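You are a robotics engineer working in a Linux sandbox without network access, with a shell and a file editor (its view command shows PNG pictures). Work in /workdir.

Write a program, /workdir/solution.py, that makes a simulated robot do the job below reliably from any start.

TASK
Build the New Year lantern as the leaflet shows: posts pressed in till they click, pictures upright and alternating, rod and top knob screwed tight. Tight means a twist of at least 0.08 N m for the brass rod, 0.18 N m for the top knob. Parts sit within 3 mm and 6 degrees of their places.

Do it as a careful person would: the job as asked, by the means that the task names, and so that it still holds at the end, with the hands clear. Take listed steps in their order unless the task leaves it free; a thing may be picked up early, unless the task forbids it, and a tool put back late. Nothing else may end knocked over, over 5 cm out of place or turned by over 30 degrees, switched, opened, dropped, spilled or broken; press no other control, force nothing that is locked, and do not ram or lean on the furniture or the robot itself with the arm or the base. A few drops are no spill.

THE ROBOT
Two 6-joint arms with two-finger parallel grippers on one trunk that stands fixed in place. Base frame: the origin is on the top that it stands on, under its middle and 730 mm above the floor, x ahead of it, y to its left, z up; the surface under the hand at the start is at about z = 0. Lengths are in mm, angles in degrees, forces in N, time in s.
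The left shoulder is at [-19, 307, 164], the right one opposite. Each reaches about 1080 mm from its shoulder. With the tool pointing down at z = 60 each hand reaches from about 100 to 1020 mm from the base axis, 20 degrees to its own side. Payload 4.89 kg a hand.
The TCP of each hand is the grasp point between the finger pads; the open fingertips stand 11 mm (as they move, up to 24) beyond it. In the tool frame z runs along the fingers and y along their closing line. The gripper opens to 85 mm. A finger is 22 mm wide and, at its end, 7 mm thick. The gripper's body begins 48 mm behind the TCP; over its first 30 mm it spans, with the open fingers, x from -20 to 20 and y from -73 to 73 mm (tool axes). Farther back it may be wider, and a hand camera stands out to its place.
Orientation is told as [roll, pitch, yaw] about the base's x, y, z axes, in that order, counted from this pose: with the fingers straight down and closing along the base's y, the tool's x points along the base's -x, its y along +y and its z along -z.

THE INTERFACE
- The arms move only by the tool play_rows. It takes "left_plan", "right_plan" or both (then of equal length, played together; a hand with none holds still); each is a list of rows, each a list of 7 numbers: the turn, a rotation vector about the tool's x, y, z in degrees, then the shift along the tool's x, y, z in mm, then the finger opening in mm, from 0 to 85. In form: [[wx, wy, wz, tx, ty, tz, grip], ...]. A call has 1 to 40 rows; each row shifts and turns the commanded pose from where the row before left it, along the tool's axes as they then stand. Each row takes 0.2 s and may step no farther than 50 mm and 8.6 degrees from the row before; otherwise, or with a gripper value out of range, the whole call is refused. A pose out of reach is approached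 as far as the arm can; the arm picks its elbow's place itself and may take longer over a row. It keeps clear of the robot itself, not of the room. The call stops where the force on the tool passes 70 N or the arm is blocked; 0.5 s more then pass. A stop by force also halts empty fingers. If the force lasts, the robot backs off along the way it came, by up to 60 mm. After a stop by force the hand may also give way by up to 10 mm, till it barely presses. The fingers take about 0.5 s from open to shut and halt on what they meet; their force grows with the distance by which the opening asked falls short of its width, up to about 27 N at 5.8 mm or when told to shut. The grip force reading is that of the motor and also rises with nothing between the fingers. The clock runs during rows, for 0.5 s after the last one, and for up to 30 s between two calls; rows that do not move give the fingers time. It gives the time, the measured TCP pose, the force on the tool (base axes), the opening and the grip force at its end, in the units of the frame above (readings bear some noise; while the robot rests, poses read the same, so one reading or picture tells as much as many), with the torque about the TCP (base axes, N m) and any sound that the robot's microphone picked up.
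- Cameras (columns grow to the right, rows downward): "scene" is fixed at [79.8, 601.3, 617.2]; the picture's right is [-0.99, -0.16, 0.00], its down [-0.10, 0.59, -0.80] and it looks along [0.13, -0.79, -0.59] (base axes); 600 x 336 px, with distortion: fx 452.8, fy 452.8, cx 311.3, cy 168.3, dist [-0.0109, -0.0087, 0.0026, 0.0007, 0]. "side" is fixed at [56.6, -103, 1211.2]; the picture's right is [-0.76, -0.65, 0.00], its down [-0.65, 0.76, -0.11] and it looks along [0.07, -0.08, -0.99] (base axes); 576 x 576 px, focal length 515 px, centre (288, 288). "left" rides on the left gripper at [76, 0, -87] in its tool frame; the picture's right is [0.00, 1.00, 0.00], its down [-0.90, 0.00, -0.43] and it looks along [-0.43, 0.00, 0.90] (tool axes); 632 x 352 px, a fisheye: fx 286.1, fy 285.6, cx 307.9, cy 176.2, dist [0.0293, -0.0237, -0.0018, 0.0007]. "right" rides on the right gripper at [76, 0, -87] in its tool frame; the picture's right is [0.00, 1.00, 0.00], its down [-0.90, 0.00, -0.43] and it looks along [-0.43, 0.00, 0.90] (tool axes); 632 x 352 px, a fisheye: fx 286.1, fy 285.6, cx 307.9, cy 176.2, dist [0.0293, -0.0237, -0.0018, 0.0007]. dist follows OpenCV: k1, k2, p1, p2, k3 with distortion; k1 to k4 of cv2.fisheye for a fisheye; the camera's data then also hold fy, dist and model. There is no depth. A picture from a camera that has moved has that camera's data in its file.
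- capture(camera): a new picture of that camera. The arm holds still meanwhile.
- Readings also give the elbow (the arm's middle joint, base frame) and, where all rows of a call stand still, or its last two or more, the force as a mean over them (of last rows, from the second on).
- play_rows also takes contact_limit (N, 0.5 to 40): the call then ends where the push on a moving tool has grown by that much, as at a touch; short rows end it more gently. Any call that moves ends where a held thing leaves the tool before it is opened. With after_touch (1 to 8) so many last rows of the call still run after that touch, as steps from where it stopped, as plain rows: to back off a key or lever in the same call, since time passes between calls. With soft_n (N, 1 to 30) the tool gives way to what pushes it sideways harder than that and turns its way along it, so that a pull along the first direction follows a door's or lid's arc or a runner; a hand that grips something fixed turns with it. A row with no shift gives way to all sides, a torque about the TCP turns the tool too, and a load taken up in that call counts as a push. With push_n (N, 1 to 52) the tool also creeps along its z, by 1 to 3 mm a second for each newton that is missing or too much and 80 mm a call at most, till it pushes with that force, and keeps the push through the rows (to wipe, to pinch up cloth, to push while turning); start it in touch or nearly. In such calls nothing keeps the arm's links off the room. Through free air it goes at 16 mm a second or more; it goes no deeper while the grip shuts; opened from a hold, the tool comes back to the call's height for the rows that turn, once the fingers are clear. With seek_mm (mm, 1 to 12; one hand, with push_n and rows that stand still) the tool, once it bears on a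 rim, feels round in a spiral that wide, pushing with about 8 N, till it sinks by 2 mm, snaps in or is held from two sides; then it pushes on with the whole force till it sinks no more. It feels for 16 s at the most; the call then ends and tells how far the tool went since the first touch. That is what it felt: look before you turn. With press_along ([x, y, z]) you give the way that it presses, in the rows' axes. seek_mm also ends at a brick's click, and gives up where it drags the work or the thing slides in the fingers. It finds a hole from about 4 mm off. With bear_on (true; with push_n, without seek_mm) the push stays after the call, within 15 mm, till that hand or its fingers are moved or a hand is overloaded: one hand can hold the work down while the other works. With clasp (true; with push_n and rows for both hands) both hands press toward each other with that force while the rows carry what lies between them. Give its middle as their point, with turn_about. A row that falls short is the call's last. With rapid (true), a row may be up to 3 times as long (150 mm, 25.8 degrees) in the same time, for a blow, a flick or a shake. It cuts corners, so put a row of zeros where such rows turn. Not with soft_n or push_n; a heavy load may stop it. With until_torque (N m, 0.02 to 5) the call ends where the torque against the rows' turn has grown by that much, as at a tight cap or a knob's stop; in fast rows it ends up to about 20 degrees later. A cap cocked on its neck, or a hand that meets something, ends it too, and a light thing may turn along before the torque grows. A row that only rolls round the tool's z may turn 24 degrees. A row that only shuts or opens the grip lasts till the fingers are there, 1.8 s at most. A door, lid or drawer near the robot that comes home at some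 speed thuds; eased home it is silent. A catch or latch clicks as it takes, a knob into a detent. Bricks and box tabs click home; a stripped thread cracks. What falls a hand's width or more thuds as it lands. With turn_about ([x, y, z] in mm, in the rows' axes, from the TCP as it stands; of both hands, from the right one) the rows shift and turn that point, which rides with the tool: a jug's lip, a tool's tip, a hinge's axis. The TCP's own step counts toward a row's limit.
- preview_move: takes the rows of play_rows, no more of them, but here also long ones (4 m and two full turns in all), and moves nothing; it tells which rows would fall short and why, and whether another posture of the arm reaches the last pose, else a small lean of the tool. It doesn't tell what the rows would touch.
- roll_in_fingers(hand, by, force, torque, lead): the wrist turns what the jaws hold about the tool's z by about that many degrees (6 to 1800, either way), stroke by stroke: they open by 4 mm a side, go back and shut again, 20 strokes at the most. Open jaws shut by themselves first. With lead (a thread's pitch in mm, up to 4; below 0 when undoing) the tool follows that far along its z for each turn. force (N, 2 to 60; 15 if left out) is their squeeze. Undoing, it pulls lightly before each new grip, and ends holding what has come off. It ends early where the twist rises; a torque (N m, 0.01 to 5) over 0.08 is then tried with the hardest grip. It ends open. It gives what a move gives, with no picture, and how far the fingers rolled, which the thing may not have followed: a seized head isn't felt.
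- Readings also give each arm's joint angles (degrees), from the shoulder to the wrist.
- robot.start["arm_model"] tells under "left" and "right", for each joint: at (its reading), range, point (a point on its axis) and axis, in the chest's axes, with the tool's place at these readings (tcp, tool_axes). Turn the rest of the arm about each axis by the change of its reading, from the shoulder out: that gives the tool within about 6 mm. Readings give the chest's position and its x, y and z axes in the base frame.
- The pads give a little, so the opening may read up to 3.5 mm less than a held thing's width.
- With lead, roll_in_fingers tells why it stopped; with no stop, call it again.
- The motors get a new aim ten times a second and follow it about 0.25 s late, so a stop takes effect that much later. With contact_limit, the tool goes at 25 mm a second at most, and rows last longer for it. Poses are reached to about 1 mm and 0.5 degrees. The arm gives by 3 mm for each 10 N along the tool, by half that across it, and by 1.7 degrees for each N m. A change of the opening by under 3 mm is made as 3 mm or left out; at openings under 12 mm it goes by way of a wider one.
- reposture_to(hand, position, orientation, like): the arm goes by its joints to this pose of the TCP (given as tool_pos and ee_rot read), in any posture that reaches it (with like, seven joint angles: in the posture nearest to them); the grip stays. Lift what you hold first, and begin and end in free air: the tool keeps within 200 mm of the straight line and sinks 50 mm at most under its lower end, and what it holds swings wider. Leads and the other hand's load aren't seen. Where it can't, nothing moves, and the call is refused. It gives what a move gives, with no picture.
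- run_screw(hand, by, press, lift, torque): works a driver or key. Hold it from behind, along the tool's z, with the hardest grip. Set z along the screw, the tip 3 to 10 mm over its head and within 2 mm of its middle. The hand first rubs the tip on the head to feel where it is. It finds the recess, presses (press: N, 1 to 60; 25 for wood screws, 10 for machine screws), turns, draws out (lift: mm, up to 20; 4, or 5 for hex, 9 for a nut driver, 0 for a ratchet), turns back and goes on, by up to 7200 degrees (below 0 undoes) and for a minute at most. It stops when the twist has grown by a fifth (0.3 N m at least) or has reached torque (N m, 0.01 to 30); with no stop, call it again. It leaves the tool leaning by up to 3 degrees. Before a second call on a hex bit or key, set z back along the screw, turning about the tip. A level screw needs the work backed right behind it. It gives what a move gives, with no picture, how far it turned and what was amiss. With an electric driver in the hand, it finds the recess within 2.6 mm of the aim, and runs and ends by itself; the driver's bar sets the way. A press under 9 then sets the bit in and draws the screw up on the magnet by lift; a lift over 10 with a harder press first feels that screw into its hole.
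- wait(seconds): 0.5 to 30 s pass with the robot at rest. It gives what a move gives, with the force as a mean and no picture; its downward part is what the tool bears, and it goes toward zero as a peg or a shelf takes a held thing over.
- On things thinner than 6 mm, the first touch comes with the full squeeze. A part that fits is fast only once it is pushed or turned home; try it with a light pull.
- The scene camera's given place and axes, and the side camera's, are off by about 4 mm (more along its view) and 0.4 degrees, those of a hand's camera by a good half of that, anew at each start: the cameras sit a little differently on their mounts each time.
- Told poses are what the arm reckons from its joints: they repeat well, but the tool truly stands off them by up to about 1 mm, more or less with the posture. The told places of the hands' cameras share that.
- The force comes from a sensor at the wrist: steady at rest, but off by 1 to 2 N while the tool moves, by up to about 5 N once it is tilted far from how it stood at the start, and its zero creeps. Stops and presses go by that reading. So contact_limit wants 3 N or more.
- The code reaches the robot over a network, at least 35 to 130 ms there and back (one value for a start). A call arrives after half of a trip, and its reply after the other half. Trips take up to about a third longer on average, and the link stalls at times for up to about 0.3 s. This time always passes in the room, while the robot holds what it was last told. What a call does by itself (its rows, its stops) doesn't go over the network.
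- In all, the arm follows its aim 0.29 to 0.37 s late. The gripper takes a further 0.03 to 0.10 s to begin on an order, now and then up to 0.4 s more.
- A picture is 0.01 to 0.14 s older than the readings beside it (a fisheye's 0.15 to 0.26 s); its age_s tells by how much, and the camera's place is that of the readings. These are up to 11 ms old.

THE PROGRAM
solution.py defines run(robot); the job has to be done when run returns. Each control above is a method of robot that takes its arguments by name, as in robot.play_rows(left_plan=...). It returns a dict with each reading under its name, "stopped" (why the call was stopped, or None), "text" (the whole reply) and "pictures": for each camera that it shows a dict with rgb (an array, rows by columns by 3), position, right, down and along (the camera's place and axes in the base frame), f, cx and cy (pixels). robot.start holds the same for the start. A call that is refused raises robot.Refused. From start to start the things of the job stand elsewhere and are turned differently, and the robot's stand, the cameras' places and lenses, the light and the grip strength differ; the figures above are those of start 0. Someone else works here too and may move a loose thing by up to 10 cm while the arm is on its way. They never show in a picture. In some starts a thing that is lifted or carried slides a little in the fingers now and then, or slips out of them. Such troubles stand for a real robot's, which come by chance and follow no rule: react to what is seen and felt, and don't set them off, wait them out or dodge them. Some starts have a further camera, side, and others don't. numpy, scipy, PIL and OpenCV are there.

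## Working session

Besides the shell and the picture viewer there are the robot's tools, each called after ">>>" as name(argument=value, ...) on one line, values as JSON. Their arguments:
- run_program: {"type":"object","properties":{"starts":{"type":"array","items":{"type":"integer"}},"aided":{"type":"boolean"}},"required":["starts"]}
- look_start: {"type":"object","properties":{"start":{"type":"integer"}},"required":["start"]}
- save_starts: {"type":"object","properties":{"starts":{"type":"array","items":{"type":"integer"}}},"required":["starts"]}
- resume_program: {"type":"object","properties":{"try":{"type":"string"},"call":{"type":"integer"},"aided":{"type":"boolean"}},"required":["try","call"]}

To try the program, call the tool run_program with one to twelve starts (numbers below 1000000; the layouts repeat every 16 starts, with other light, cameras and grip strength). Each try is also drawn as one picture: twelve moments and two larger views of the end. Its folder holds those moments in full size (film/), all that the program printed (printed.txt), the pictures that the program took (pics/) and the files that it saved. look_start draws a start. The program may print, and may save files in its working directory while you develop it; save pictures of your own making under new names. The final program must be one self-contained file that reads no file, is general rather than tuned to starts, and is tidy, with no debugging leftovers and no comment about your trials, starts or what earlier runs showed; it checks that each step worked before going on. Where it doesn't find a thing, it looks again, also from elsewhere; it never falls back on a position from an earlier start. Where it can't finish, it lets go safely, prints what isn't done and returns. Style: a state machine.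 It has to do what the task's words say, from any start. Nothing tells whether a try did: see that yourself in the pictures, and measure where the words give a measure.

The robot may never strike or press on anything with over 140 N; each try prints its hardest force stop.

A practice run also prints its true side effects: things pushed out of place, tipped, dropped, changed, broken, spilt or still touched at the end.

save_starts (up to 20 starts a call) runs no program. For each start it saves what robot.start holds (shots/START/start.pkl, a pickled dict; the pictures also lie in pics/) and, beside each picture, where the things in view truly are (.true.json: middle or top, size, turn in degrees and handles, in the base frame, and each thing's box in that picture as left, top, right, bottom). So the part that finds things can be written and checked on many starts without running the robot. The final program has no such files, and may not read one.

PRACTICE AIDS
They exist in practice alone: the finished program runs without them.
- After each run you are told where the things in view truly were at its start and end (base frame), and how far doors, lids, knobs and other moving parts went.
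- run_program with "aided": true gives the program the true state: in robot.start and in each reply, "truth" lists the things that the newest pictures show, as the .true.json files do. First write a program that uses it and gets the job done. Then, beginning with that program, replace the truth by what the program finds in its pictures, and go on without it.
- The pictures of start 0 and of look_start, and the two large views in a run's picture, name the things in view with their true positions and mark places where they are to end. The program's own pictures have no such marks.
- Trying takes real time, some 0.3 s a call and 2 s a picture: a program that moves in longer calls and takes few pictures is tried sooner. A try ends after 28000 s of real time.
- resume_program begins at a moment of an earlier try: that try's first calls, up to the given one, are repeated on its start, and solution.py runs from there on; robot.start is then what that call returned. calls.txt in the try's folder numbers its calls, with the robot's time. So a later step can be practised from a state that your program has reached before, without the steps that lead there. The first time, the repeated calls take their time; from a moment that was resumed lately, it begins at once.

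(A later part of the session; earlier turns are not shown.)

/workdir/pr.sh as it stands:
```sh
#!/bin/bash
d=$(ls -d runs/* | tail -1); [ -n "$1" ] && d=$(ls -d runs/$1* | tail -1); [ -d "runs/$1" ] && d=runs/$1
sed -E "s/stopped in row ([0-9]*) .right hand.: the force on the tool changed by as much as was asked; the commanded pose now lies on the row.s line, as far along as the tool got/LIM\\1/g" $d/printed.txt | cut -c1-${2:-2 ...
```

```bash
cd /workdir; sed -n 290,560p src/k_job.py
```

```text
        best = (0.0, None)
        for _ in range(6 + 3 * self.troubles):
            if cost.min(initial=math.inf) == math.inf or best[0] > 0.7:
                break
            spot = spots[cost.argmin()]
            cost[np.linalg.norm(spots - spot, axis=1) < 40] = math.inf
            stays = norm(spot - start.p) < 1
            errand = None if stays else self.plan(base, on_table(BASE, [flat(spot, start.yaw)]), None)
            if stays or errand:
                base.put(start if stays else errand.place.pose)
                best = max(best, (self.rehearse(), errand), key=lambda option: option[0])
                note("site", spot, best[0])
                base.put(start)
        if best[0] <= 0:
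            raise Trouble("there is no place to build the lantern")
        self.errand = best[1] and best[1]._replace(then=self.calibrate)
        return self.fetch if self.errand else self.calibrate

    def calibrate(self):
        self.stage, self.arm.opening = self.calibrate, 85.0
        self.eye.calibrate(self.base)
        self.troubles = 0
        return self.next_step

    # ---- building

    @property
    def built(self):
        """How many steps are done."""
        return len(self.world.group(self.base)) - 1

    def parts_for(self, step):
        return [thing for thing in self.world.things if thing.kind is step.kind and thing.holder is not self.base]

    def choose(self, step, parts):
        """The one of the parts that is best taken next for the step, and its moves."""
        best = (parts[0], [])
        for part in sorted((part for part in parts if part.pose), key=lambda part: -norm(part.pose.p - ARM_BASE)):
            moves = self.moves(part, step, self.base)
            if moves and (not best[1] or moves[0].merit > best[1][0].merit):
                best = (part, moves)
            if moves and moves[0].merit > 0.7:
                break
        return best

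    def next_step(self):
        """Chooses how to do the next step: straight away, or by standing its part where it is better taken."""
        self.stage = self.next_step
        if self.unpressed:
            return self.press
        if self.built == len(STEPS):
            return self.tidy
        step = STEPS[self.built]
        parts = [part for part in self.parts_for(step) if part.pose]
        if not parts:
            raise Missing(self.parts_for(step)[0], "has not been seen")
        shelved = [part for part in parts if part.holder in (self.rack, self.stand)]
        strays = sorted((part for part in parts if part not in shelved), key=lambda part: part is not self.arm.held)
        for group in [[part] for part in strays] + [shelved] * bool(shelved):
            part, moves = self.choose(step, group)
            self.errand = moves and self.plan(part, step, self.base, moves)
            if not self.errand or self.errand.move.merit < 0.45:
                least = 0.3 + (self.errand.move.merit if self.errand else 0)
                aside = self.parking(part, suits=lambda: any(m.merit > least for m in self.moves(part, step, self.base)))
                if aside:
                    return self.detour(aside)
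            if self.errand:
                return self.fetch
            if part is self.arm.held:
                raise Trouble(f"there is nowhere to put the {step.kind.name}")
        return self.unblock

    def unblock(self):
        """Slides a holder that keeps the hand from the next part."""
        step = STEPS[self.built]
        for holder in (self.stand, self.rack):
            parts = [part for part in self.parts_for(step) if part.holder is holder]
            if parts or self.shoulder_gap(holder, holder.pose) < 5:
                state = self.make_room(holder, lambda pose: not parts or self.planner.in_reach(parts[0], holder, pose))
                if state:
                    return state
        if self.parts_for(step)[0].holder is None:
            raise Missing(self.parts_for(step)[0], "cannot be taken as it seems to lie")
        raise Trouble(f"there is no way to take the {step.kind.name}")

    def fetch(self):
        """Takes the errand's part; one that is already in its thread is only gripped."""
        part, step, move, place, _ = self.errand
        note("move", part, move)
        if part is self.arm.held:
            return self.bring
        self.origin, off = part.pose, part.pose.p - place.pose.p
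        if step.torque and norm(off[:2]) < 4 and off[2] < -2:
            self.hand.approach(part, move.grip, move.way_in)
            self.hand.close_on(part, move.grip, move.way_in)
            return self.tighten
        self.hand.take(part, move.grip, move.way_in)
        return self.bring

    def bring(self):
        """Carries the part to just over its place and measures both from there."""
        arm, hand, eye, (part, step, _, place, _) = self.arm, self.hand, self.eye, self.errand
        over = lambda height: hand.tool_for(place.pose) + step.above(height) * UP
        measure_holder = lambda view: eye.confirm(view, place.holder, disc(8), (-3, -1.5, 0, 1.5, 3))
        if part.kind is ROOF and place.holder and self.troubles:
            for past_roof in eye.look_about(place.pose.p, 300, [(0, 1, 0)]):
                measure_holder(past_roof)
        hand.go(over(step.arrival))
        if step.arrival > step.entry + HOVER + 12 and not arm.line(over(step.entry + HOVER), 5, contact_limit=5):
            raise Missing(place.holder)
        if part.kind is not BASE:
            view = eye.snap()
            hand.measure_held(view)
            if place.holder and part.kind is not ROOF:
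                measure_holder(view)
        if step.torque:
            level, aside = (BASE_TOP, 22) if part.kind is ROD else (ROD_TOP, 8.5)
            hand.gauge(place.pose + step.above(level) * UP + aside * arm.tool.R[:, 1])
            hand.measure_held(eye.snap(), gauged=True)
        arm.settle(over(step.entry + 5), 0.4 if place.holder else 2)
        return self.fit

    def fit(self):
        """Lowers the part into its place and lets go of it, unless it is to be screwed."""
        arm, hand, (part, step, move, place, _) = self.arm, self.hand, self.errand
        gates, arm.snapped = step.above(step.gates), False
        if place.holder is None:
            hand.lower(hand.tool_for(place.pose), gates, limit=5 if part.kind is BASE else 3.5, beyond=4)
        else:
            beyond = 0 if part.kind in PANES and step.short else 2.5
            tool = hand.feel_in(place.pose, gates, beyond, step.above(step.entry) / 2 if step.torque else 2.5)
            if step.torque:
                return self.tighten
            if part.kind is POST and place.holder is self.base:
                if not arm.snapped:
                    hand.lower(tool, (), limit=13, beyond=8)
                self.unpressed = None if arm.snapped else part
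        hand.let_go(place.pose - step.short * UP if place.holder else part.kind.resting(place.pose), place.holder)
        arm.shift(BACK_OFF * move.way_out, 12)
        return self.press if self.unpressed else self.check

    def press(self):
        post = self.unpressed
        if not self.hand.press(post.pose((0, 0, POST.height + 2)), 48):
            raise Missing(post, "did not click")
        self.unpressed = None
        return self.check

    def tighten(self):
        part, step, move, place, _ = self.errand
        self.arm.held = None
        part.put(place.pose - step.short * UP)
        tight = self.hand.screw(step.torque)
        self.arm.set_fingers(move.grip.opening)
        self.arm.shift(BACK_OFF * move.way_out, 12)
        if not tight:
            raise Missing(part, "does not come tight")
        part.put(part.pose, self.base)
        return self.check

    def check(self):
        """Looks whether the part is where it was left, and sits as deep as it should."""
        part, step, _, place, then = self.errand
        view, seat = self.eye.snap(), part.seat
        self.eye.confirm(view, place.holder or part, disc(6), range(-8, 9, 2))
        if place.holder is self.base:
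            heights, slack = np.linspace(-3 * UP, 16 * UP, 20), vec(0.5, 0.5, 3, 0.5, 0.5, 0)
            found = self.eye.measure([view], part, heights, slack=slack)
            note("check", part, found, part.seat.p[2] - seat.p[2])
            if part.kind is not POST and not (found and part.seat.p[2] - seat.p[2] < step.proud):
                raise Missing(part, "does not seem to sit in its place")
            part.seat, self.troubles, self.planner.failed = seat, 0, []
        return then

    # ---- after a trouble

    def recover(self):
        """Draws back; where the troubles do not end, gives up the stage for the tidying or the finish."""
        if self.troubles > PATIENCE:
            self.troubles, self.missing = 0, None
            self.stage = {self.tidy: self.finish, self.finish: None}.get(self.stage, self.tidy)
        if self.stage is None:
            return None
        self.hand.draw_back()
        return self.search if self.missing else self.resume

    def search(self):
        """Finds the missing thing anew; a part that turns out to sit in its seat counts as fitted."""
        thing, self.missing = self.missing, None
        last, fitted, mine = thing.pose, thing.holder is self.base, self.errand and self.errand.part is thing
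        guesses = [last] + ([self.origin, self.errand.place.pose - self.errand.step.short * UP] if mine else [])
        thing.put(last)
        self.unpressed = None if thing is self.unpressed else self.unpressed
        if not self.eye.search(thing, [pose for pose in guesses if last and norm((pose.p - last.p)[:2]) < 40]):
            print(f"The {thing.kind.name} was not found.")
            thing.put(last if thing in (self.base, self.rack, self.stand) else None)
        elif mine and self.errand.place.holder and (fitted or not self.errand.step.torque):
            self.lodge(thing, self.errand.step, self.errand.place.holder)
        return self.resume

    def lodge(self, part, step, holder):
        for goal in self.goals(part, step, holder):
            seat = goal - step.short * UP
            off, twisted = part.pose.p - seat.p, seat.gap_to(part.pose)[1] if part.kind.fold else part.pose.tilt
            if norm(off[:2]) < 3 and -4 < off[2] < step.proud and twisted < 5:
                part.put(seat, holder)
                part.just_found = False
                self.unpressed = part if part.kind is POST and holder is self.base else self.unpressed
                return

    def resume(self):
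        """Goes on with the stage; first puts down what is held, unless the stage is to try again with it."""
        held = self.arm.held
        again = self.stage == self.next_step and self.errand and self.errand.place.holder is self.base
        if held is None or self.stage == self.finish or again and self.troubles % 3:
            return self.stage
        self.errand = self.parking(held)
        if not self.errand:
            raise Trouble(f"there is nowhere to put the {held.kind.name}")
        return self.fetch

    # ---- ending

    def homesick(self, holder, share, pose):
        """By how much a holder at this pose would be farther from its home than this share of what will do."""
        return np.maximum(0, pose.gap_to(self.homes[holder]) - share * AT_HOME) @ (1, 1.6)

    def astray(self):
        return [holder for holder in self.homes if self.homesick(holder, 1, holder.pose)]

    def tidy(self):
        """Slides the rack and the stand back to where they stood."""
        self.stage = self.tidy
        for holder, share in itertools.product(reversed(self.homes), (0.5, 0.85)):
            lack = functools.partial(self.homesick, holder, share)
            tow = lack(holder.pose) > 6 and self.plan_tow(holder, lack)
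            if tow:
                self.troubles += 1
                self.hand.tow(holder, tow)
                return self.tidy if self.troubles <= PATIENCE else self.finish
        return self.finish

    def finish(self):
        """Sets down what may still be held, and takes the hand well away from the lantern."""
        self.stage, arm = self.finish, self.arm
        if arm.held:
            self.hand.lower(arm.aim - arm.held.points[:, 2].min() * UP, limit=4)
            self.hand.let_go(arm.held.pose)
            arm.shift(BACK_OFF * UP, 12)
        if self.base.pose:
            self.eye.look_at(self.base.pose((0, 0, 100)), 400)
        return None


def run(robot):
    Job(robot).work()
```

```bash
cd /workdir; ls runs | tail -14; grep -n "grasp.*pane gap 4[0-9]\|grasp.*pane gap 5[0-9]" runs/034*/printed.txt | cut -c1-200; echo; grep -n "slipped" runs/03[34]*/printed.txt | cut -c1-160; cat tmp/rr.py tmp/ov.py
```

```text
033_start4
033_start9
034_start0
034_start1
034_start10
034_start11
034_start12
034_start13
034_start14
034_start15
034_start5
034_start6
034_start7
034_start8
runs/034_start1/printed.txt:294:[321 956s]   grasp bamboo pane gap 48.5 F [-0.8  0.5  0.1] off [-0.2 -0.   0.1]
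runs/034_start8/printed.txt:395:[412 1148s]   grasp bamboo pane gap 48.6 F [ 0.3 -1.5  0.4] off [ 0.1 -0.1  0.3]

runs/033_start3/printed.txt:12:Trouble: the base slipped out of the fingers.
runs/033_start4/printed.txt:14:Trouble: the base slipped out of the fingers.
runs/034_start0/printed.txt:379:Trouble: the top knob slipped out of the fingers.
runs/034_start11/printed.txt:33:Trouble: the rod slipped out of the fingers.
runs/034_start13/printed.txt:56:Trouble: the light ring slipped out of the fingers.
runs/034_start13/printed.txt:118:Trouble: the shade tube slipped out of the fingers.
runs/034_start13/printed.txt:295:Trouble: the crown slipped out of the fingers.
runs/034_start13/printed.txt:424:Trouble: the roof slipped out of the fingers.
runs/034_start13/printed.txt:457:Trouble: the jade ring slipped out of the fingers.
runs/034_start15/printed.txt:45:Trouble: the light ring slipped out of the fingers.
runs/034_start15/printed.txt:165:Trouble: the post slipped out of the fingers.
runs/034_start5/printed.txt:56:Trouble: the light ring slipped out of the fingers.
runs/034_start5/printed.txt:174:Trouble: the post slipped out of the fingers.
runs/034_start5/printed.txt:255:Trouble: the post slipped out of the fingers.
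runs/034_start5/printed.txt:272:Trouble: the post slipped out of the fingers.
runs/034_start6/printed.txt:260:Trouble: the blossom pane slipped out of the fingers.
runs/034_start6/printed.txt:340:Trouble: the bamboo pane slipped out of the fingers.
runs/034_start7/printed.txt:103:Trouble: the shade tube slipped out of the fingers.
runs/034_start7/printed.txt:165:Trouble: the shade tube slipped out of the fingers.
runs/034_start8/printed.txt:381:Trouble: the bamboo pane slipped out of the fingers.
exec(open('/workdir/tmp/off.py').read())
import json
def rundir(r): return f'/workdir/runs/{r}' if glob.glob(f'/workdir/runs/{r}') else sorted(glob.glob(f'/workdir/runs/{r}*'))[-1]
def recs(r): return pickle.load(open(rundir(r)+'/rec.pkl','rb'))
def restore(rec):
    class F: start=pickle.load(open('/workdir/shots/2/start.pkl','rb'))
    job=Job(F); W=job.world
    e=Rotation.from_matrix(rec['tool'][1]@TOOL_DOWN).as_euler('xyz',degrees=True)
    job.arm.reply=dict(F.start,**{'right_tool_pos':rec['tool'][0],'right_ee_rot':e,'right_joint angles':rec['q'],'right_finger_gap':rec['gap']}); job.arm.aim=job.arm.tool; job.arm.opening=rec['opening']
    for t,(h,s) in zip(W.things,rec['things']):
        t.holder=None if h is None else job.arm if h=='arm' else W.things[h]; t.seat=s and Pose(*s)
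        if h=='arm': job.arm.held=t
    W.clutter,W.fixed,job.table_edge=rec['clutter'],rec['fixed'],rec['edge']; job.tracks=rec.get('tracks',NO_SOLIDS); job.homes={W.things[k]:Pose(*p) for k,p in (rec['home'] or {}).items()}; job.eye.mount=Pose(*rec['mount'])
    return job
def picture(r,n,hand='right'):
    caps=[int(l.split()[0]) for l in open(rundir(r)+'/calls.txt') if 'capture' in l]; fs=sorted((f[:-4] for f in glob.glob(rundir(r)+'/pics/*.png') if '/000_' not in f),key=lambda f:int(f.split('/')[-1].split('_')[0]))
    f=fs[len(fs)-len(caps)+caps.index(n)]; j=json.load(open(f+'.json')); j['rgb']=cv2.imread(f+'.png')[...,::-1].copy(); return j
def recview(r,rec):
    v=View(picture(r,rec['pic']),Pose(*rec['tool']),rec['gap'],Pose(*rec['mount'])); v.hide(np.vstack([MAST,arm_bulk(rec['q'])])); return v
def overlay(r,rec,scale=2,alone=None,**k):
    job=restore(rec); th=job.world.things[rec['thing']]; v=recview(r,rec)
    mem=[th] if (rec['tone'] is not None if alone is None else alone) else [m for m in job.world.group(th) if m.pose]
    return draw(v,job.eye.shape_of(mem),Pose(*rec['pose']),scale,label=f"{rec['pic']} {th.kind.name} {rec['q_edges']:.2f}",**k)
if sys.argv[0].endswith('rr.py'):
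    r=sys.argv[1]; want=set(map(int,sys.argv[2:]))
    show([overlay(r,x) for x in recs(r) if x['thing'] is not None and x['pic'] in want],1600)
import sys
args=sys.argv[1:]; sys.argv=['x']
exec(open('/workdir/tmp/rr.py').read())
ims=[]
for a in args:
    r,*ns=a.split(':'); r=r if '_' in r else '034_start'+r
    R=recs(r)
    for n in ns:
        if n.endswith('f'):
            im=picture(r,int(n[:-1]))['rgb'][...,::-1].copy(); cv2.putText(im,a.split(':')[0]+' '+n,(3,14),0,0.5,(255,255,255),1); ims.append(im)
        else: ims+=[overlay(r,x) for x in R if x['thing'] is not None and x['pic']==int(n)]
show(ims,1600)
```

```bash
cd /workdir; ./pr.sh 034_start7 190 | grep -n -A42 "move shade tube" | sed -n 1,130p
```

```text
98:[128 476s]   move shade tube [134. 198.   0.] z [-8. -4. -5.] to [ 534.4 -526.6   35.7] z [-5.  7. -5.] merit 1.29 w 55
99-[131 493s]   see shade tube ok q 0.75 tone 0.93 moved [-2.9 -1.7  0. ] 0.0 err [0.1 0.3 0. ] yaw 0 tilt 0.0/0
100-[134 500s]   grasp shade tube gap 53.6 F [-1.1  1.9 -1.1] off [0.3 0.1 0.2]
101-[135 501s] bring cpu 71
102-[136 503s]   stop: stopped in row 9 (right hand): the held thing left the tool F [-1.   1.5 -2.1] p [133.7 198.  176.6]
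103-Trouble: the shade tube slipped out of the fingers.
104-[136 503s] recover cpu 71
105-[136 503s] search cpu 71
106-[142 516s]   cand shade tube 2.10 q 0.81 tone 0.99 at [ 66.3 158.2  27.5] z [0.9 0.5 0. ] err [0.3 0.2 0.5] yaw 0 tilt 90.0/90
107-[142 516s]   cand shade tube 1.48 q 0.29 tone 0.98 at [ 72.3 161.7  35. ] z [0. 0. 1.] err [6.3 3.7 8. ] yaw 0 tilt 0.0/90
108-[142 516s]   cand shade tube 1.47 q 0.30 tone 0.96 at [ 72.6 162.2  35. ] z [0. 0. 1.] err [6.6 4.2 8. ] yaw 0 tilt 0.0/90
109-[148 530s]   cand shade tube 2.13 q 0.82 tone 1.0 at [ 66.2 157.5  27.5] z [0.9 0.5 0. ] err [ 0.2 -0.5  0.5] yaw 0 tilt 90.0/90
110-[148 530s]   cand shade tube 2.06 q 0.88 tone 1.0 at [ 66.3 157.6  27.5] z [-0.9 -0.5  0. ] err [ 0.3 -0.4  0.5] yaw 0 tilt 90.0/90
111-[148 530s]   cand shade tube 1.42 q 0.82 tone 1.0 at [ 66.3 157.5  27.5] z [0.9 0.5 0. ] err [ 0.3 -0.5  0.5] yaw 0 tilt 90.0/90
112-[148 530s] resume cpu 74
113-[148 530s] next_step cpu 74
114-[148 530s] fetch cpu 74
115:[148 530s]   move shade tube [ 36.1 139.7  27.5] z [-6. -4. -7.] to [ 534.4 -526.6   35.7] z [ 6. -3. -7.] merit 1.25 w 55
116-[150 535s]   see shade tube ok q 0.96 tone 1.0 moved [0.4 0.5 0. ] 0.0 err [0.6 0.  0.5] yaw 0 tilt 90.0/90
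117-[153 542s]   grasp shade tube gap 53.6 F [-1.3 -0.2 -1.3] off [-0.  -0.   0.2]
118-[154 543s]   stop: stopped in row 4 (right hand): the held thing left the tool F [-1.1  0.9 -2.1] p [ 80.9 166.   57.7]
119-[154 543s] bring cpu 74
120-[157 558s]   see shade tube NO q 0.22 tone 0.82 moved [-0.   0.  -3.3] -0.0 err [-15.9   8.9  -3.8] yaw 0 tilt 0.5/175
121-[157 558s]   see shade tube NO q 0.00 tone 0.8 moved [0. 0. 0.] 0.0 err [-15.7   8.7  -0.5] yaw 0 tilt 0.2/175
122-Trouble: the shade tube is not seen in the fingers.
123-[157 558s] recover cpu 75
124-[157 558s] resume cpu 75
125-[157 558s] next_step cpu 75
126-[157 558s] fetch cpu 75
127:[157 558s]   move shade tube [ 533.4 -527.3  230.5] z [ 6. -3. -7.] to [ 534.4 -526.6   35.7] z [ 6. -3. -7.] merit 1.30 w 55
128-[157 558s] bring cpu 75
129-[159 559s]   see shade tube NO q 0.20 tone 0.81 moved [-0.   0.  -3.3] 0.0 err [-15.3   8.4  -3.6] yaw 0 tilt 0.4/175
130-[159 559s]   see shade tube NO q 0.00 tone 0.81 moved [0. 0. 0.] 0.0 err [-15.1   8.2  -0.3] yaw 0 tilt 0.4/175
131-Trouble: the shade tube is not seen in the fingers.
132-[159 559s] recover cpu 75
133-[159 559s] resume cpu 75
134-[159 559s] fetch cpu 75
135:[159 559s]   move shade tube [ 534.7 -525.9  230.7] z [ 6. -3. -7.] to [ 384. -588.    0.] z [ 0. -7. -7.] merit 1.25 w 55
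136-[159 559s] bring cpu 75
137-[161 566s]   see shade tube NO q 0.22 tone 0.81 moved [ 0.2 -0.  -3.4] -0.0 err [-0.  18.2 -3.2] yaw 0 tilt 0.4/176
138-[161 566s]   see shade tube NO q 0.12 tone 0.73 moved [2.3 0.7 0.3] 0.0 err [ 2.2 18.7  0.5] yaw 0 tilt 0.4/176
139-Trouble: the shade tube is not seen in the fingers.
140-[161 566s] recover cpu 75
141-[161 566s] resume cpu 75
142-[161 566s] fetch cpu 75
143:[161 566s]   move shade tube [ 385.1 -587.8   34.3] z [ 0. -7. -7.] to [ 384. -588.    0.] z [ 0. -7. -7.] merit 1.25 w 55
144-[161 566s] bring cpu 75
145-[163 567s]   see shade tube NO q 0.20 tone 0.83 moved [ 0.1  0.  -3.4] 0.0 err [-0.3 17.6 -3.7] yaw 0 tilt 0.1/175
146-[163 567s]   see shade tube NO q 0.13 tone 0.83 moved [ 0.2 -3.1  0.2] -0.0 err [-0.1 14.1 -0.1] yaw 0 tilt 0.7/175
147-Trouble: the shade tube is not seen in the fingers.
148-[163 567s] recover cpu 75
149-[163 567s] resume cpu 75
150-[163 567s] fetch cpu 76
151:[163 567s]   move shade tube [ 383.5 -588.4   34.8] z [ 0. -7. -7.] to [ 383.5 -588.4    0. ] z [ 0. -7. -7.] merit 1.25 w 55
152-[163 567s] bring cpu 76
153-[165 568s]   see shade tube NO q 0.23 tone 0.83 moved [ 0.6  0.1 -3.4] 0.0 err [ 0.3 17.7 -3.6] yaw 0 tilt 0.2/175
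154-[165 568s]   see shade tube NO q 0.21 tone 0.87 moved [ 1.7 -2.1  0.9] -0.0 err [ 1.5 15.   0.8] yaw 0 tilt 0.8/175
155-Trouble: the shade tube is not seen in the fingers.
156-[165 568s] recover cpu 76
157-[165 568s] resume cpu 76
158-[165 568s] fetch cpu 76
159:[165 568s]   move shade tube [ 383.6 -588.5   34.9] z [ 0. -7. -7.] to [ 383.6 -588.5    0. ] z [ 0. -7. -7.] merit 1.25 w 55
160-[165 568s] bring cpu 76
161-[167 569s]   see shade tube NO q 0.22 tone 0.81 moved [-0.1  0.2 -3.4] -0.0 err [-0.5 17.8 -3.5] yaw 0 tilt 0.6/175
162-[167 569s]   see shade tube ok q 0.26 tone 0.84 moved [ 0.1 -2.9  0.5] -0.0 err [-0.1 14.3  0.4] yaw 0 tilt 0.4/175
163-[168 571s] fit cpu 76
164-[169 575s]   stop: stopped in row 18 (right hand): LIM F [-1.4  1.7 -2.9] p [ 383.  -574.1   50.2]
165-Trouble: the shade tube slipped out of the fingers.
166-[169 575s] recover cpu 76
167-[170 578s] search cpu 76
168-[176 591s]   cand shade tube 1.30 q 0.21 tone 1.0 at [ 371.6 -567.4   27.5] z [-1.  -0.1  0. ] err [ -40.4   92.6 -197.5] yaw 0 tilt 90.0/134
169-[176 591s]   cand shade tube 1.24 q 0.15 tone 0.99 at [ 409.3 -603.8   27.5] z [0.9 0.3 0. ] err [  -2.7   56.2 -197.5] yaw 0 tilt 90.0/134
170-[176 591s]   cand shade tube 1.15 q 0.12 tone 0.89 at [ 421.2 -563.9   32.5] z [0.  0.2 1. ] err [   9.2   96.1 -192.5] yaw 0 tilt 8.8/134
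171-[182 603s]   cand shade tube 1.12 q 0.21 tone 0.91 at [ 375.1 -565.5  122.4] z [ 1.  -0.1  0.1] err [ 0.1 -8.5  7.4] yaw 0 tilt 86.9/134
172-[182 603s]   cand shade tube 1.09 q 0.14 tone 0.94 at [ 370.6 -565.6   72.1] z [-0.2 -0.9  0.4] err [ -4.4  -8.6 -42.9] yaw 0 tilt 64.2/134
173-[182 603s]   cand shade tube 1.04 q 0.13 tone 0.85 at [ 367.5 -558.4   50.9] z [0.9 0.3 0.4] err [ -7.5  -1.4 -64.1] yaw 0 tilt 67.6/134
174-[188 615s]   cand shade tube 1.14 q 0.18 tone 0.96 at [ 412.4 -609.2   72.2] z [-0.1  0.9  0.3] err [ -0.6   5.8 -42.8] yaw 0 tilt 71.9/134
175-[188 615s]   cand shade tube 1.08 q 0.13 tone 0.94 at [ 408.9 -602.8   62.2] z [ 0.1 -0.9  0.4] err [ -4.1  12.2 -52.8] yaw 0 tilt 66.3/134
176-[188 615s]   cand shade tube 1.06 q 0.14 tone 0.86 at [ 408.3 -621.   107.2] z [-0.7  0.6  0.4] err [-4.7 -6.  -7.8] yaw 0 tilt 68.7/134
177-[197 637s]    heard: thud
178-[198 637s]   cand shade tube 1.56 q 0.33 tone 0.97 at [ 122.4 -826.6   27.5] z [-0.9  0.5  0. ] err [-612.6  -24.6   86.5] yaw 0 tilt 90.0/83
179-[198 637s]   cand shade tube 1.47 q 0.27 tone 0.97 at [ 124.8 -844.9   27.5] z [0.5 0.8 0. ] err [-610.2  -42.9   86.5] yaw 0 tilt 90.0/83
180-[198 637s]   cand shade tube 1.39 q 0.36 tone 0.96 at [ 117.9 -828.4   19.4] z [-0.9  0.5 -0.1] err [-617.1  -26.4   78.4] yaw 0 tilt 92.9/83
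181-[199 643s]    heard: thud, thud
182-[204 652s]   cand shade tube 1.28 q 0.16 tone 0.97 at [  88.4 -834.6   27.5] z [0.6 0.8 0. ] err [133.4 103.4 730.5] yaw 0 tilt 90.0/90
183-[204 652s]   cand shade tube 1.20 q 0.12 tone 0.91 at [ 127.1 -853.6   27.5] z [-0.2  1.   0. ] err [172.1  84.4 730.5] yaw 0 tilt 90.0/90
184-[204 652s]   cand shade tube 1.19 q 0.12 tone 0.92 at [  89.3 -826.7   27.5] z [-0.8 -0.6  0. ] err [134.3 111.3 730.5] yaw 0 tilt 90.0/90
185-[210 664s]   cand shade tube 1.28 q 0.17 tone 0.92 at [ 107.5 -841.9   27.5] z [0.2 1.  0. ] err [152.5  96.1 730.5] yaw 0 tilt 90.0/90
186-[210 664s]   cand shade tube 1.18 q 0.12 tone 0.97 at [  71.8 -857.9   27.5] z [-1.   0.2  0. ] err [116.8  80.1 730.5] yaw 0 tilt 90.0/90
187-[210 664s]   cand shade tube 1.08 q 0.16 tone 0.96 at [ 106.  -841.4   23.4] z [ 0.2  1.  -0. ] err [151.   96.6 726.4] yaw 0 tilt 91.4/90
188-[221 699s]   cand shade tube 1.42 q 0.27 tone 0.91 at [ 122.4 -826.6   27.5] z [-0.9  0.5  0. ] err [167.4 111.4 730.5] yaw 0 tilt 90.0/90
189-[221 699s]   cand shade tube 1.34 q 0.40 tone 0.87 at [  83.4 -817.5    3.8] z [-0.8  0.5  0.1] err [128.4 120.5 706.8] yaw 0 tilt 84.5/90
190-[221 699s]   cand shade tube 1.27 q 0.33 tone 0.91 at [ 118.  -828.3   20.3] z [-0.9  0.5 -0.1] err [163.  109.7 723.3] yaw 0 tilt 96.1/90
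191-[227 716s]   cand shade tube 1.41 q 0.29 tone 0.94 at [ 110.4 -837.9   27.5] z [0.5 0.9 0. ] err [155.4 100.1 730.5] yaw 0 tilt 90.0/90
192-[227 716s]   cand shade tube 1.29 q 0.38 tone 0.94 at [ 113.2 -839.4   22.3] z [0.5 0.9 0. ] err [158.2  98.6 725.3] yaw 0 tilt 89.6/90
193-[227 716s]   cand shade tube 1.28 q 0.21 tone 0.94 at [ 110.1 -837.7   27.5] z [-0.5 -0.9  0. ] err [155.1 100.3 730.5] yaw 0 tilt 90.0/90
194-[233 728s]   cand shade tube 1.17 q 0.26 tone 0.96 at [  82.3 -823.1   13.2] z [0.5 0.9 0. ] err [127.3 114.9 716.2] yaw 0 tilt 87.6/90
195-[233 728s]   cand shade tube 1.09 q 0.24 tone 0.88 at [ 117.1 -833.8   16.2] z [ 0.9 -0.5  0.1] err [162.1 104.2 719.2] yaw 0 tilt 83.6/90
196-[233 728s]   cand shade tube 1.00 q 0.09 tone 0.93 at [  85.  -828.8   27.5] z [ 1.  -0.   0.2] err [130.  109.2 730.5] yaw 0 tilt 78.7/90
197-The shade tube was not found.
198-[233 728s] resume cpu 93
199-[233 728s] next_step cpu 93
200-Trouble: the shade tube has not been seen.
201-[233 728s] recover cpu 93
```

```bash
cd /workdir; grep -n -A4 "held thing left" runs/0[23]*/printed.txt | grep -v "recover\|search\|cand " | cut -c1-210 | awk 'BEGIN{RS="--\n"} !/slipped/ {print $0 "--"}' | head -60; echo ======; grep -n "see .* moved \[.* -[0-9]*[3-9]\.[0-9]\]\|see .* moved \[.* -1[0-9]\.[0-9 ]\]" runs/03[234]*/printed.txt | grep -v "NO\|start7" | cut -c1-170 | head -40
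```

```text
runs/020_start2/printed.txt:60:up t 863.2 p [ 163.4 -602.7  169.5] F [ 1.3 -1.1 -0.8] T [ 0.14  0.19 -0.06] gap 0.0 21.0 stopped in row 5 (right hand): the held thing left the tool; the commanded pose is now th
runs/020_start2/printed.txt-61-plan 0 58.4 [-20.  -3.   0. 110.  82.  90.  -1.]
runs/020_start2/printed.txt-62-touch t 870.5 p [ 427.2 -414.9  226.8] F [ 1.5 -0.6  0.5] T [ 0.04  0.09 -0.01] gap 0.0 21.2 stopped in row 5 (right hand): the force on the tool changed by as much as was asked; 
runs/020_start2/printed.txt-63-[ 426.48599364 -414.5871091   209.57687373]
runs/020_start2/printed.txt-64-[('lantern base', [425.0, -412.0, 19.0], -6.0, 0, [0.0, 37.0]), ('lantern crown', [424.0, -412.0, 121.0], 114.0, 0, [116.0, 126.0]), ('lantern roof', [424.0, -412.0, 158.0], 176.0
--
runs/022_start18/printed.txt:9:RES -20 17 LOST 1.6 8.0 [-1.  2. 14.] 1 stopped in row 4 (right hand): the held thing left the tool; the commanded pose is now the measured one
runs/022_start18/printed.txt-10-next pane [278.0, -170.0, 69.0]
runs/022_start18/printed.txt-11-RES 20 17 ok 9.4 4.0 [-0.  0.  0.] 0 None
runs/022_start18/printed.txt-12-RES 0 25 ok 9.7 4.0 [0. 0. 0.] 0 None
runs/022_start18/printed.txt-13-RES 0 13 ok 9.4 4.0 [1. 0. 1.] 0 None
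--
runs/022_start2/printed.txt:4:RES 20 17 LOST 3.3 0.0 [   1.    1. -138.] 0 stopped in row 6 (right hand): the held thing left the tool; the commanded pose is now the measured one
runs/022_start2/printed.txt-5-RES 0 25 ok 9.4 3.8 [ 0.  0. -0.] 0 None
runs/022_start2/printed.txt-6-RES 0 13 ok 9.4 3.8 [0. 0. 0.] 0 None
runs/022_start2/printed.txt-7-RES -20 17 ok 9.5 3.8 [ 1. -0.  0.] 0 None
runs/022_start2/printed.txt-8-next pane [273.0, -127.0, 69.0]
--
runs/022_start2/printed.txt:26:RES 0 13 LOST 9.4 0.0 [  -4.   73. -150.] 3 stopped in row 11 (right hand): the held thing left the tool; the commanded pose is now the measured one
runs/022_start2/printed.txt-27-next pane [275.0, -232.0, 69.0]
runs/022_start2/printed.txt-28-RES -20 17 ok 9.4 3.8 [ 1. -0. -1.] 0 None
runs/022_start2/printed.txt-29-RES 20 17 ok 9.4 3.8 [ 0.  0. -1.] 0 None
runs/022_start2/printed.txt-30-next pane [275.0, -232.0, 69.0]
--
runs/022_start34/printed.txt:11:RES 20 17 LOST 1.2 11.2 [ 2.  7. 15.] 6 stopped in row 4 (right hand): the held thing left the tool; the commanded pose is now the measured one
runs/022_start34/printed.txt-12-RES 0 25 ok 9.5 4.0 [ 1.  0. -0.] 0 None
runs/022_start34/printed.txt-13-next pane [277.0, -206.0, 69.0]
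runs/022_start34/printed.txt:14:RES 0 13 LOST 3.2 0.0 [   6.   76. -106.] 34 stopped in row 5 (right hand): the held thing left the tool; the commanded pose is now the measured one
runs/022_start34/printed.txt-15-RES -20 17 ok 9.5 4.0 [ 0. -0. -0.] 0 None
runs/022_start34/printed.txt-16-RES 20 17 ok 9.5 4.0 [-1.  0. -0.] 0 None
runs/022_start34/printed.txt-17-next pane [280.0, -243.0, 69.0]
runs/022_start34/printed.txt-18-RES 0 25 ok 9.5 4.0 [ 0. -0.  0.] 0 None
--
runs/022_start50/printed.txt:9:RES -20 17 LOST 3.3 0.0 [  -0.   35. -113.] 3 stopped in row 5 (right hand): the held thing left the tool; the commanded pose is now the measured one
runs/022_start50/printed.txt-10-RES 20 17 ok 9.7 4.0 [ -1.   1. -15.] 2 None
runs/022_start50/printed.txt-11-RES 0 25 ok 9.7 4.0 [-1.  1.  0.] 0 None
runs/022_start50/printed.txt-12-RES 0 13 ok 9.9 4.0 [ 0.  1. -0.] 0 None
runs/022_start50/printed.txt-13-RES -20 17 ok 9.7 4.0 [-0.  0.  1.] 0 None
--
runs/022_start50/printed.txt:16:RES 0 25 LOST 1.7 7.6 [-2.  1. 13.] 1 stopped in row 4 (right hand): the held thing left the tool; the commanded pose is now the measured one
runs/022_start50/printed.txt-17-next pane [275.0, -204.0, 69.0]
runs/022_start50/printed.txt-18-RES 0 13 ok 9.7 4.0 [ 0.  0. -0.] 0 None
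runs/022_start50/printed.txt-19-RES -20 17 ok 9.7 4.0 [ 1.  1. -3.] 0 None
runs/022_start50/printed.txt-20-RES 20 17 ok 9.7 4.0 [-1.  1. -0.] 0 None
--
runs/032_start2/printed.txt:191:[237 730s]   stop: stopped in row 5 (right hand): the held thing left the tool F [ 0.1 -0.7  1.1] p [ 527.  -116.   108.7]
runs/032_start2/printed.txt-192-Traceback (most recent call last):
runs/032_start2/printed.txt-193-  File "solution.py", line 2007, in run
runs/032_start2/printed.txt-194-    try: resume(robot) if RESUME else _run(Spy(robot))
runs/032_start2/printed.txt-195-                                      ~~~~^^^^^^^^^^^^
--
runs/034_start7/printed.txt:118:[154 543s]   stop: stopped in row 4 (right hand): the held thing left the tool F [-1.1  0.9 -2.1] p [ 80.9 166.   57.7]
runs/034_start7/printed.txt-119-[154 543s] bring cpu 74
runs/034_start7/printed.txt-120-[157 558s]   see shade tube NO q 0.22 tone 0.82 moved [-0.   0.  -3.3] -0.0 err [-15.9   8.9  -3.8] yaw 0 tilt 0.5/175
runs/034_start7/printed.txt-121-[157 558s]   see shade tube NO q 0.00 tone 0.8 moved [0. 0. 0.] 0.0 err [-15.7   8.7  -0.5] yaw 0 tilt 0.2/175
runs/034_start7/printed.txt-122-Trouble: the shade tube is not seen in the fingers.
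--
======
runs/032_start2/printed.txt:75:[115 456s]   see post ok q 0.54 tone 0.98 moved [-0.1 -0.3 -5.7] -0.0 err [219.8  92.   33.8] yaw 0 tilt 0.1/0
runs/032_start2/printed.txt:154:[197 650s]   see post ok q 0.45 tone 0.96 moved [ 0.3  0.2 -5.6] 0.0 err [ 18.9 -66.9  28.5] yaw 0 tilt 0.1/0
runs/032_start9/printed.txt:241:[296 889s]   see blossom pane ok q 0.99 tone 1.0 moved [ 0.5 -0.7 -3.5] 0.2 err [ 0.4  0.4 -3.8] yaw -0 tilt 0.3/0
runs/033_start2/printed.txt:150:[179 634s]   see post ok q 0.67 tone 0.96 moved [-0.1 -0.2 -5.6] 0.0 err [-68.2  13.1  28.3] yaw 0 tilt 0.5/0
runs/033_start3/printed.txt:247:[267 881s]   see blossom pane ok q 0.99 tone 1.0 moved [ -0.4   0.2 -11.9] -0.3 err [ 0.3  0.1 -8.5] yaw -0 tilt 0.3/0
runs/033_start3/printed.txt:278:[297 952s]   see blossom pane ok q 1.00 tone 0.93 moved [-0.1 -0.1 -8.2] 0.1 err [ 0.1 -0.9 -7.9] yaw 0 tilt 0.1/0
runs/033_start3/printed.txt:340:[358 1103s]   see roof ok q 0.91 tone 0.72 moved [-0.3  0.1 -5.8] 7.3 err [-0.1  0.1  0.5] yaw -0 tilt 0.1/0
runs/033_start4/printed.txt:260:[275 909s]   see blossom pane ok q 0.92 tone 0.98 moved [ 0.3  0.6 -4.4] 0.2 err [-0.6 -0.3 -4.9] yaw -0 tilt 0.2/0
runs/033_start4/printed.txt:275:[290 947s]   see bamboo pane ok q 0.80 tone 0.6 moved [-0.4 -0.2 -4.5] 0.1 err [-0.4 -0.6 -4.6] yaw 0 tilt 0.3/0
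runs/033_start9/printed.txt:157:[194 691s]   see post ok q 0.58 tone 0.94 moved [ 0.  -0.1 -4.3] -0.0 err [242.3 205.1  34.4] yaw 0 tilt 0.4/0
runs/034_start0/printed.txt:27:[65 189s]   see rod ok q 0.76 tone 0.78 moved [ 0.1 -0.2 -6.2] -0.0 err [-0.5  0.3 22.1] yaw 0 tilt 0.1/0
runs/034_start0/printed.txt:219:[252 795s]   see crown ok q 0.35 tone 0.93 moved [-0.  -0.1 -9.5] 0.4 err [ 2.7 -2.9 -2.8] yaw -0 tilt 0.1/2
runs/034_start0/printed.txt:321:[359 1117s]   see bamboo pane ok q 0.81 tone 0.49 moved [ 0.1  0.5 -7.9] 0.1 err [ 0.4 -0.  -3.4] yaw 0 tilt 0.3/0
runs/034_start1/printed.txt:154:[183 623s]   see post ok q 0.64 tone 0.86 moved [-0.1  0.2 -5.4] 0.0 err [-121.2  -12.1   29.7] yaw 0 tilt 0.1/0
runs/034_start1/printed.txt:235:[266 823s]   see blossom pane ok q 1.00 tone 0.97 moved [-0.4  0.  -3.4] 0.2 err [ 0.6 -0.7 -3.1] yaw -0 tilt 0.3/0
runs/034_start11/printed.txt:49:[92 274s]   see rod ok q 0.77 tone 0.98 moved [-0.5  0.3 -2.9] 35.5 err [ 4.   5.8 -5.9] yaw 0 tilt 90.0/91
runs/034_start11/printed.txt:212:[251 537s]   see rod ok q 0.64 tone 0.9 moved [  0.1   0.2 -13.8] 0.0 err [-1.  -0.5  5. ] yaw 0 tilt 0.2/179
runs/034_start12/printed.txt:212:[246 804s]   see post ok q 0.73 tone 0.76 moved [-0.1 -0.6 -2.6] 0.0 err [ 3.   0.3 -3.3] yaw 0 tilt 0.2/0
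runs/034_start12/printed.txt:320:[353 1030s]   see bamboo pane ok q 1.00 tone 0.54 moved [-0.3 -0.1 -3.6] -0.0 err [-0.8 -0.  -3.2] yaw 1 tilt 0.2/0
runs/034_start15/printed.txt:202:[233 751s]   see post ok q 0.74 tone 0.94 moved [-0.   0.1 -9.7] 0.0 err [ 0.6 -1.  -9.3] yaw 0 tilt 0.3/0
runs/034_start5/printed.txt:187:[215 682s]   see post ok q 0.65 tone 1.0 moved [ 0.3 -2.1 -0.3] 6.0 err [ -0.2  -1.  -13.6] yaw 0 tilt 178.5/0
runs/034_start5/printed.txt:190:[221 696s]   see post ok q 0.55 tone 0.73 moved [ -0.8   0.4 -19. ] -0.2 err [  5.7  11.5 -18.1] yaw 0 tilt 90.1/92
runs/034_start5/printed.txt:201:[235 730s]   see post ok q 0.69 tone 0.76 moved [-2.   0.1 -6.4] 0.0 err [-0.9  0.9 -0.9] yaw 0 tilt 0.6/180
runs/034_start5/printed.txt:228:[275 822s]   see post ok q 0.75 tone 0.94 moved [-0.2 -0.  -9.2] 0.0 err [ 2.7 -3.4 -3.9] yaw 0 tilt 0.1/176
runs/034_start6/printed.txt:47:[84 375s]   see rod ok q 0.79 tone 0.62 moved [ 0.  -0.2 -2.3] -0.0 err [ 0.3  0.3 -3.1] yaw 0 tilt 0.1/0
runs/034_start6/printed.txt:292:[321 953s]   see blossom pane ok q 0.82 tone 1.0 moved [-0.1  0.1 -4. ] -0.2 err [-0.9  0.3 -3.6] yaw -0 tilt 0.4/0
runs/034_start6/printed.txt:357:[389 1120s]   see bamboo pane ok q 0.80 tone 0.41 moved [-0.  -0.2  0. ] 0.1 err [-1.   0.4 -6.2] yaw -0 tilt 0.2/0
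runs/034_start8/printed.txt:148:[173 574s]   see post ok q 0.52 tone 0.95 moved [-0.5 -1.   0.1] -0.0 err [42.8 -9.4 -7.1] yaw 0 tilt 0.6/0
runs/034_start8/printed.txt:305:[320 960s]   see blossom pane ok q 0.82 tone 0.79 moved [ -0.1   0.  -23.6] -0.2 err [ -2.6  -6.  -24.4] yaw 0 tilt 0.4/0
```

```bash
cd /workdir; ./pr.sh 034_start1 190 | sed -n 286,300p; ./pr.sh 034_start14 190 | grep -A22 "move light ring" | head -50; python tmp/ov.py 1:319 1:319f 8:410 8:410f
```

```text
[316 940s]   cand bamboo pane 1.39 q 0.59 tone 0.64 at [ 242.4 -111.2   71.5] z [-0.   0.4 -0.9] err [  6.4 -10.2  42.5] yaw -2 tilt 159.3/93
[316 940s]   cand bamboo pane 1.32 q 0.88 tone 0.69 at [ 236.3 -100.9   29.9] z [-0.3 -1.   0.1] err [0.3 0.1 0.9] yaw 6 tilt 86.8/93
[316 940s]   cand bamboo pane 1.26 q 0.51 tone 0.58 at [ 232.5 -122.4   44.1] z [-0.2 -0.9  0.3] err [ -3.5 -21.4  15.1] yaw -2 tilt 74.4/93
[316 940s] resume cpu 97
[316 940s] next_step cpu 97
[316 940s] fetch cpu 99
[316 940s]   move bamboo pane [ 245.5 -133.3  130.4] z [-5.  4. -7.] to [355.5   6.6   2. ] z [-4. -7. -5.] merit 1.13 w 52
[318 950s]   see bamboo pane NO q 0.32 tone 0.34 moved [-2.6  0.3 -0.5] -0.4 err [  3.5 -10.   42. ] yaw -2 tilt 159.3/93
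[321 956s]   grasp bamboo pane gap 48.5 F [-0.8  0.5  0.1] off [-0.2 -0.   0.1]
Trouble: the bamboo pane is not between the fingers.
[323 959s] recover cpu 99
[324 962s] search cpu 99
[330 973s]   cand bamboo pane 1.27 q 0.50 tone 0.58 at [ 239.4 -105.9   33. ] z [-0.3 -0.9  0.3] err [ 3.4 -4.9  4. ] yaw -3 tilt 72.6/93
[330 973s]   cand bamboo pane 1.24 q 0.50 tone 0.58 at [ 239.4 -106.    32.8] z [ 0.3  0.9 -0.3] err [ 3.4 -5.   3.8] yaw -3 tilt 107.8/93
[330 973s]   cand bamboo pane 1.09 q 0.40 tone 0.61 at [ 236.3 -101.6   63. ] z [-0. -0. -1.] err [ 0.3 -0.6 34. ] yaw -5 tilt 179.1/93
[181 656s]   move light ring [ 358. -910.    0.] z [ 9. -0. -5.] to [ 423.  -483.3   25.7] z [ 1.  9. -5.] merit 1.27 w 58
[183 663s]   see light ring ok q 0.81 tone 0.71 moved [2.1 1.6 0. ] 0.0 err [-0.9 -0.4  0. ] yaw 0 tilt 0.0/0
[186 670s]   grasp light ring gap 57.7 F [ 2.7 -4.6 -4.1] off [-0.1 -0.2  0.1]
[187 672s] bring cpu 132
[189 679s]   see light ring ok q 0.75 tone 0.61 moved [-0.1  0.5  0.2] -0.0 err [-0.6 -0.4  0.4] yaw 0 tilt 0.2/0
[189 679s]   see light ring ok q 0.79 tone 0.63 moved [-0.1  0.7 -0. ] -0.0 err [-0.6 -0.3  0.2] yaw 0 tilt 0.3/0
[189 679s]   see base NO q 0.22 tone None moved [3.3 2.4 0. ] -5.7 err [ 3.2  0.1 -0.5] yaw 23 tilt 0.0/0
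Trouble: the base is not where it was.
[189 679s] recover cpu 132
[189 679s] search cpu 132
[195 693s]   cand base 1.00 q 0.29 tone None at [ 431.1 -461.2   18.5] z [0. 0. 1.] err [ 8.1 19.8 -0.5] yaw 1 tilt 0.0/0
[195 693s]   cand base 0.94 q 0.21 tone None at [ 423.4 -481.6   18.5] z [0. 0. 1.] err [ 0.4 -0.6 -0.5] yaw 18 tilt 0.0/0
[195 693s]   cand base 0.92 q 0.26 tone None at [ 444.7 -477.8   18.5] z [0. 0. 1.] err [21.7  3.2 -0.5] yaw -0 tilt 0.0/0
[201 708s]   cand base 0.97 q 0.25 tone None at [ 423.4 -480.4   18.5] z [0. 0. 1.] err [ 0.4  0.6 -0.5] yaw 17 tilt 0.0/0
[201 708s]   cand base 0.95 q 0.21 tone None at [ 423.3 -480.4   18.5] z [0. 0. 1.] err [ 0.3  0.6 -0.5] yaw 22 tilt 0.0/0
[201 708s]   cand base 0.84 q 0.15 tone None at [ 455.8 -477.2   18.5] z [0. 0. 1.] err [32.8  3.8 -0.5] yaw -2 tilt 0.0/0
[211 728s]   cand base 1.13 q 0.34 tone None at [ 437.4 -479.3   18.5] z [0. 0. 1.] err [14.4  1.7 -0.5] yaw 0 tilt 0.0/0
[211 728s]   cand base 1.11 q 0.29 tone None at [ 422.8 -481.5   18.5] z [0. 0. 1.] err [-0.2 -0.5 -0.5] yaw 27 tilt 0.0/0
[211 728s]   cand base 1.03 q 0.25 tone None at [ 433.2 -488.1   18.5] z [0. 0. 1.] err [10.2 -7.1 -0.5] yaw 27 tilt 0.0/0
[218 755s]   cand base 0.98 q 0.21 tone None at [ 421.9 -481.1   18.5] z [0. 0. 1.] err [-1.1 -0.1 -0.5] yaw -19 tilt 0.0/0
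[218 755s]   cand base 0.89 q 0.14 tone None at [ 428.7 -498.8   18.5] z [0. 0. 1.] err [  5.7 -17.8  -0.5] yaw -18 tilt 0.0/0
[218 755s]   cand base 0.89 q 0.16 tone None at [ 439.  -503.1   18.5] z [0. 0. 1.] err [ 16.  -22.1  -0.5] yaw -22 tilt 0.0/0
[229 790s]   cand base 1.08 q 0.31 tone None at [ 422.8 -481.7   18.5] z [0. 0. 1.] err [-0.2 -0.7 -0.5] yaw 19 tilt 0.0/0
--
[245 855s]   move light ring [  310.6 -1233.8   178.5] z [  0.   0. -10.] to [ 421.4 -475.1   25.7] z [ 0.  9. -5.] merit 1.27 w 58
[245 855s] bring cpu 151
[247 862s]   see light ring ok q 0.77 tone 0.64 moved [ 0. -0.  0.] 0.0 err [-0.5 -0.7  0.5] yaw 0 tilt 0.2/0
[247 862s]   see light ring ok q 0.77 tone 0.63 moved [ 0. -0.  0.] 0.0 err [-0.5 -0.7  0.5] yaw 0 tilt 0.2/0
[247 862s]   see base NO q 0.35 tone None moved [1.2 2.5 0. ] 2.9 err [-0.4  8.4 -0.5] yaw -8 tilt 0.0/0
[248 864s] fit cpu 151
[249 866s]   stop: stopped in row 7 (right hand): LIM F [-1.6 -2.5 -0.8] p [ 421.4 -484.3  221.4]
[249 866s]   lower [  0.2  -0.3 174.5] F [-1.6 -2.5 -0.8]
[251 869s]   stop: stopped in row 6 (right hand): LIM F [-1.6 -2.1 -0.6] p [ 420.4 -483.3  221.1]
[251 869s]   lower [ -0.5   0.1 174.2] F [-1.6 -2.1 -0.6]
[253 873s]   stop: stopped in row 6 (right hand): LIM F [-1.9 -1.9 -0.7] p [ 421.5 -484.3  220.4]
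[253 873s]   lower [  0.    0.3 173.5] F [-1.9 -1.9 -0.7]
[255 876s]   stop: stopped in row 7 (right hand): LIM F [-1.9 -2.  -0.7] p [ 420.7 -484.3  219.9]
[255 876s]   lower [  0.2  -0.4 173. ] F [-1.9 -2.  -0.7]
[257 880s]   stop: stopped in row 8 (right hand): LIM F [-2.  -1.8 -1. ] p [ 421.8 -484.4  219.2]
[257 880s]   lower [ -0.1  -0.3 172.3] F [-2.  -1.8 -1. ]
[259 883s]   stop: stopped in row 8 (right hand): LIM F [-1.9 -2.2 -0.6] p [ 420.8 -484.5  218.6]
[259 883s]   lower [  0.    0.1 171.7] F [-1.9 -2.2 -0.6]
[261 887s]   stop: stopped in row 7 (right hand): LIM F [-1.9 -2.1 -0.3] p [ 421.7 -483.3  218.8]
[261 887s]   lower [  0.1   0.1 171.9] F [-1.9 -2.1 -0.3]
[263 890s]   stop: stopped in row 8 (right hand): LIM F [-2.2 -2.4 -0.6] p [ 419.8 -482.5  219.1]
[263 890s]   lower [ -0.3   0.7 172.2] F [-2.2 -2.4 -0.6]
[265 895s]   stop: stopped in row 12 (right hand): LIM F [-1.6 -3.8 -0.6] p [ 422.5 -485.9  209. ]
--
[301 950s]   move light ring [ 421.7 -474.3  188.7] z [ 0.  9. -5.] to [ 420. -288.    0.] z [-0. -9. -5.] merit 1.25 w 58
[301 950s] bring cpu 151Traceback (most recent call last):
  File "/workdir/tmp/ov.py", line 10, in <module>
    im=picture(r,int(n[:-1]))['rgb'][...,::-1].copy(); cv2.putText(im,a.split(':')[0]+' '+n,(3,14),0,0.5,(255,255,255),1); ims.append(im)
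       ~~~~~~~^^^^^^^^^^^^^^^
  File "<string>", line 17, in picture
ValueError: 319 is not in list
```

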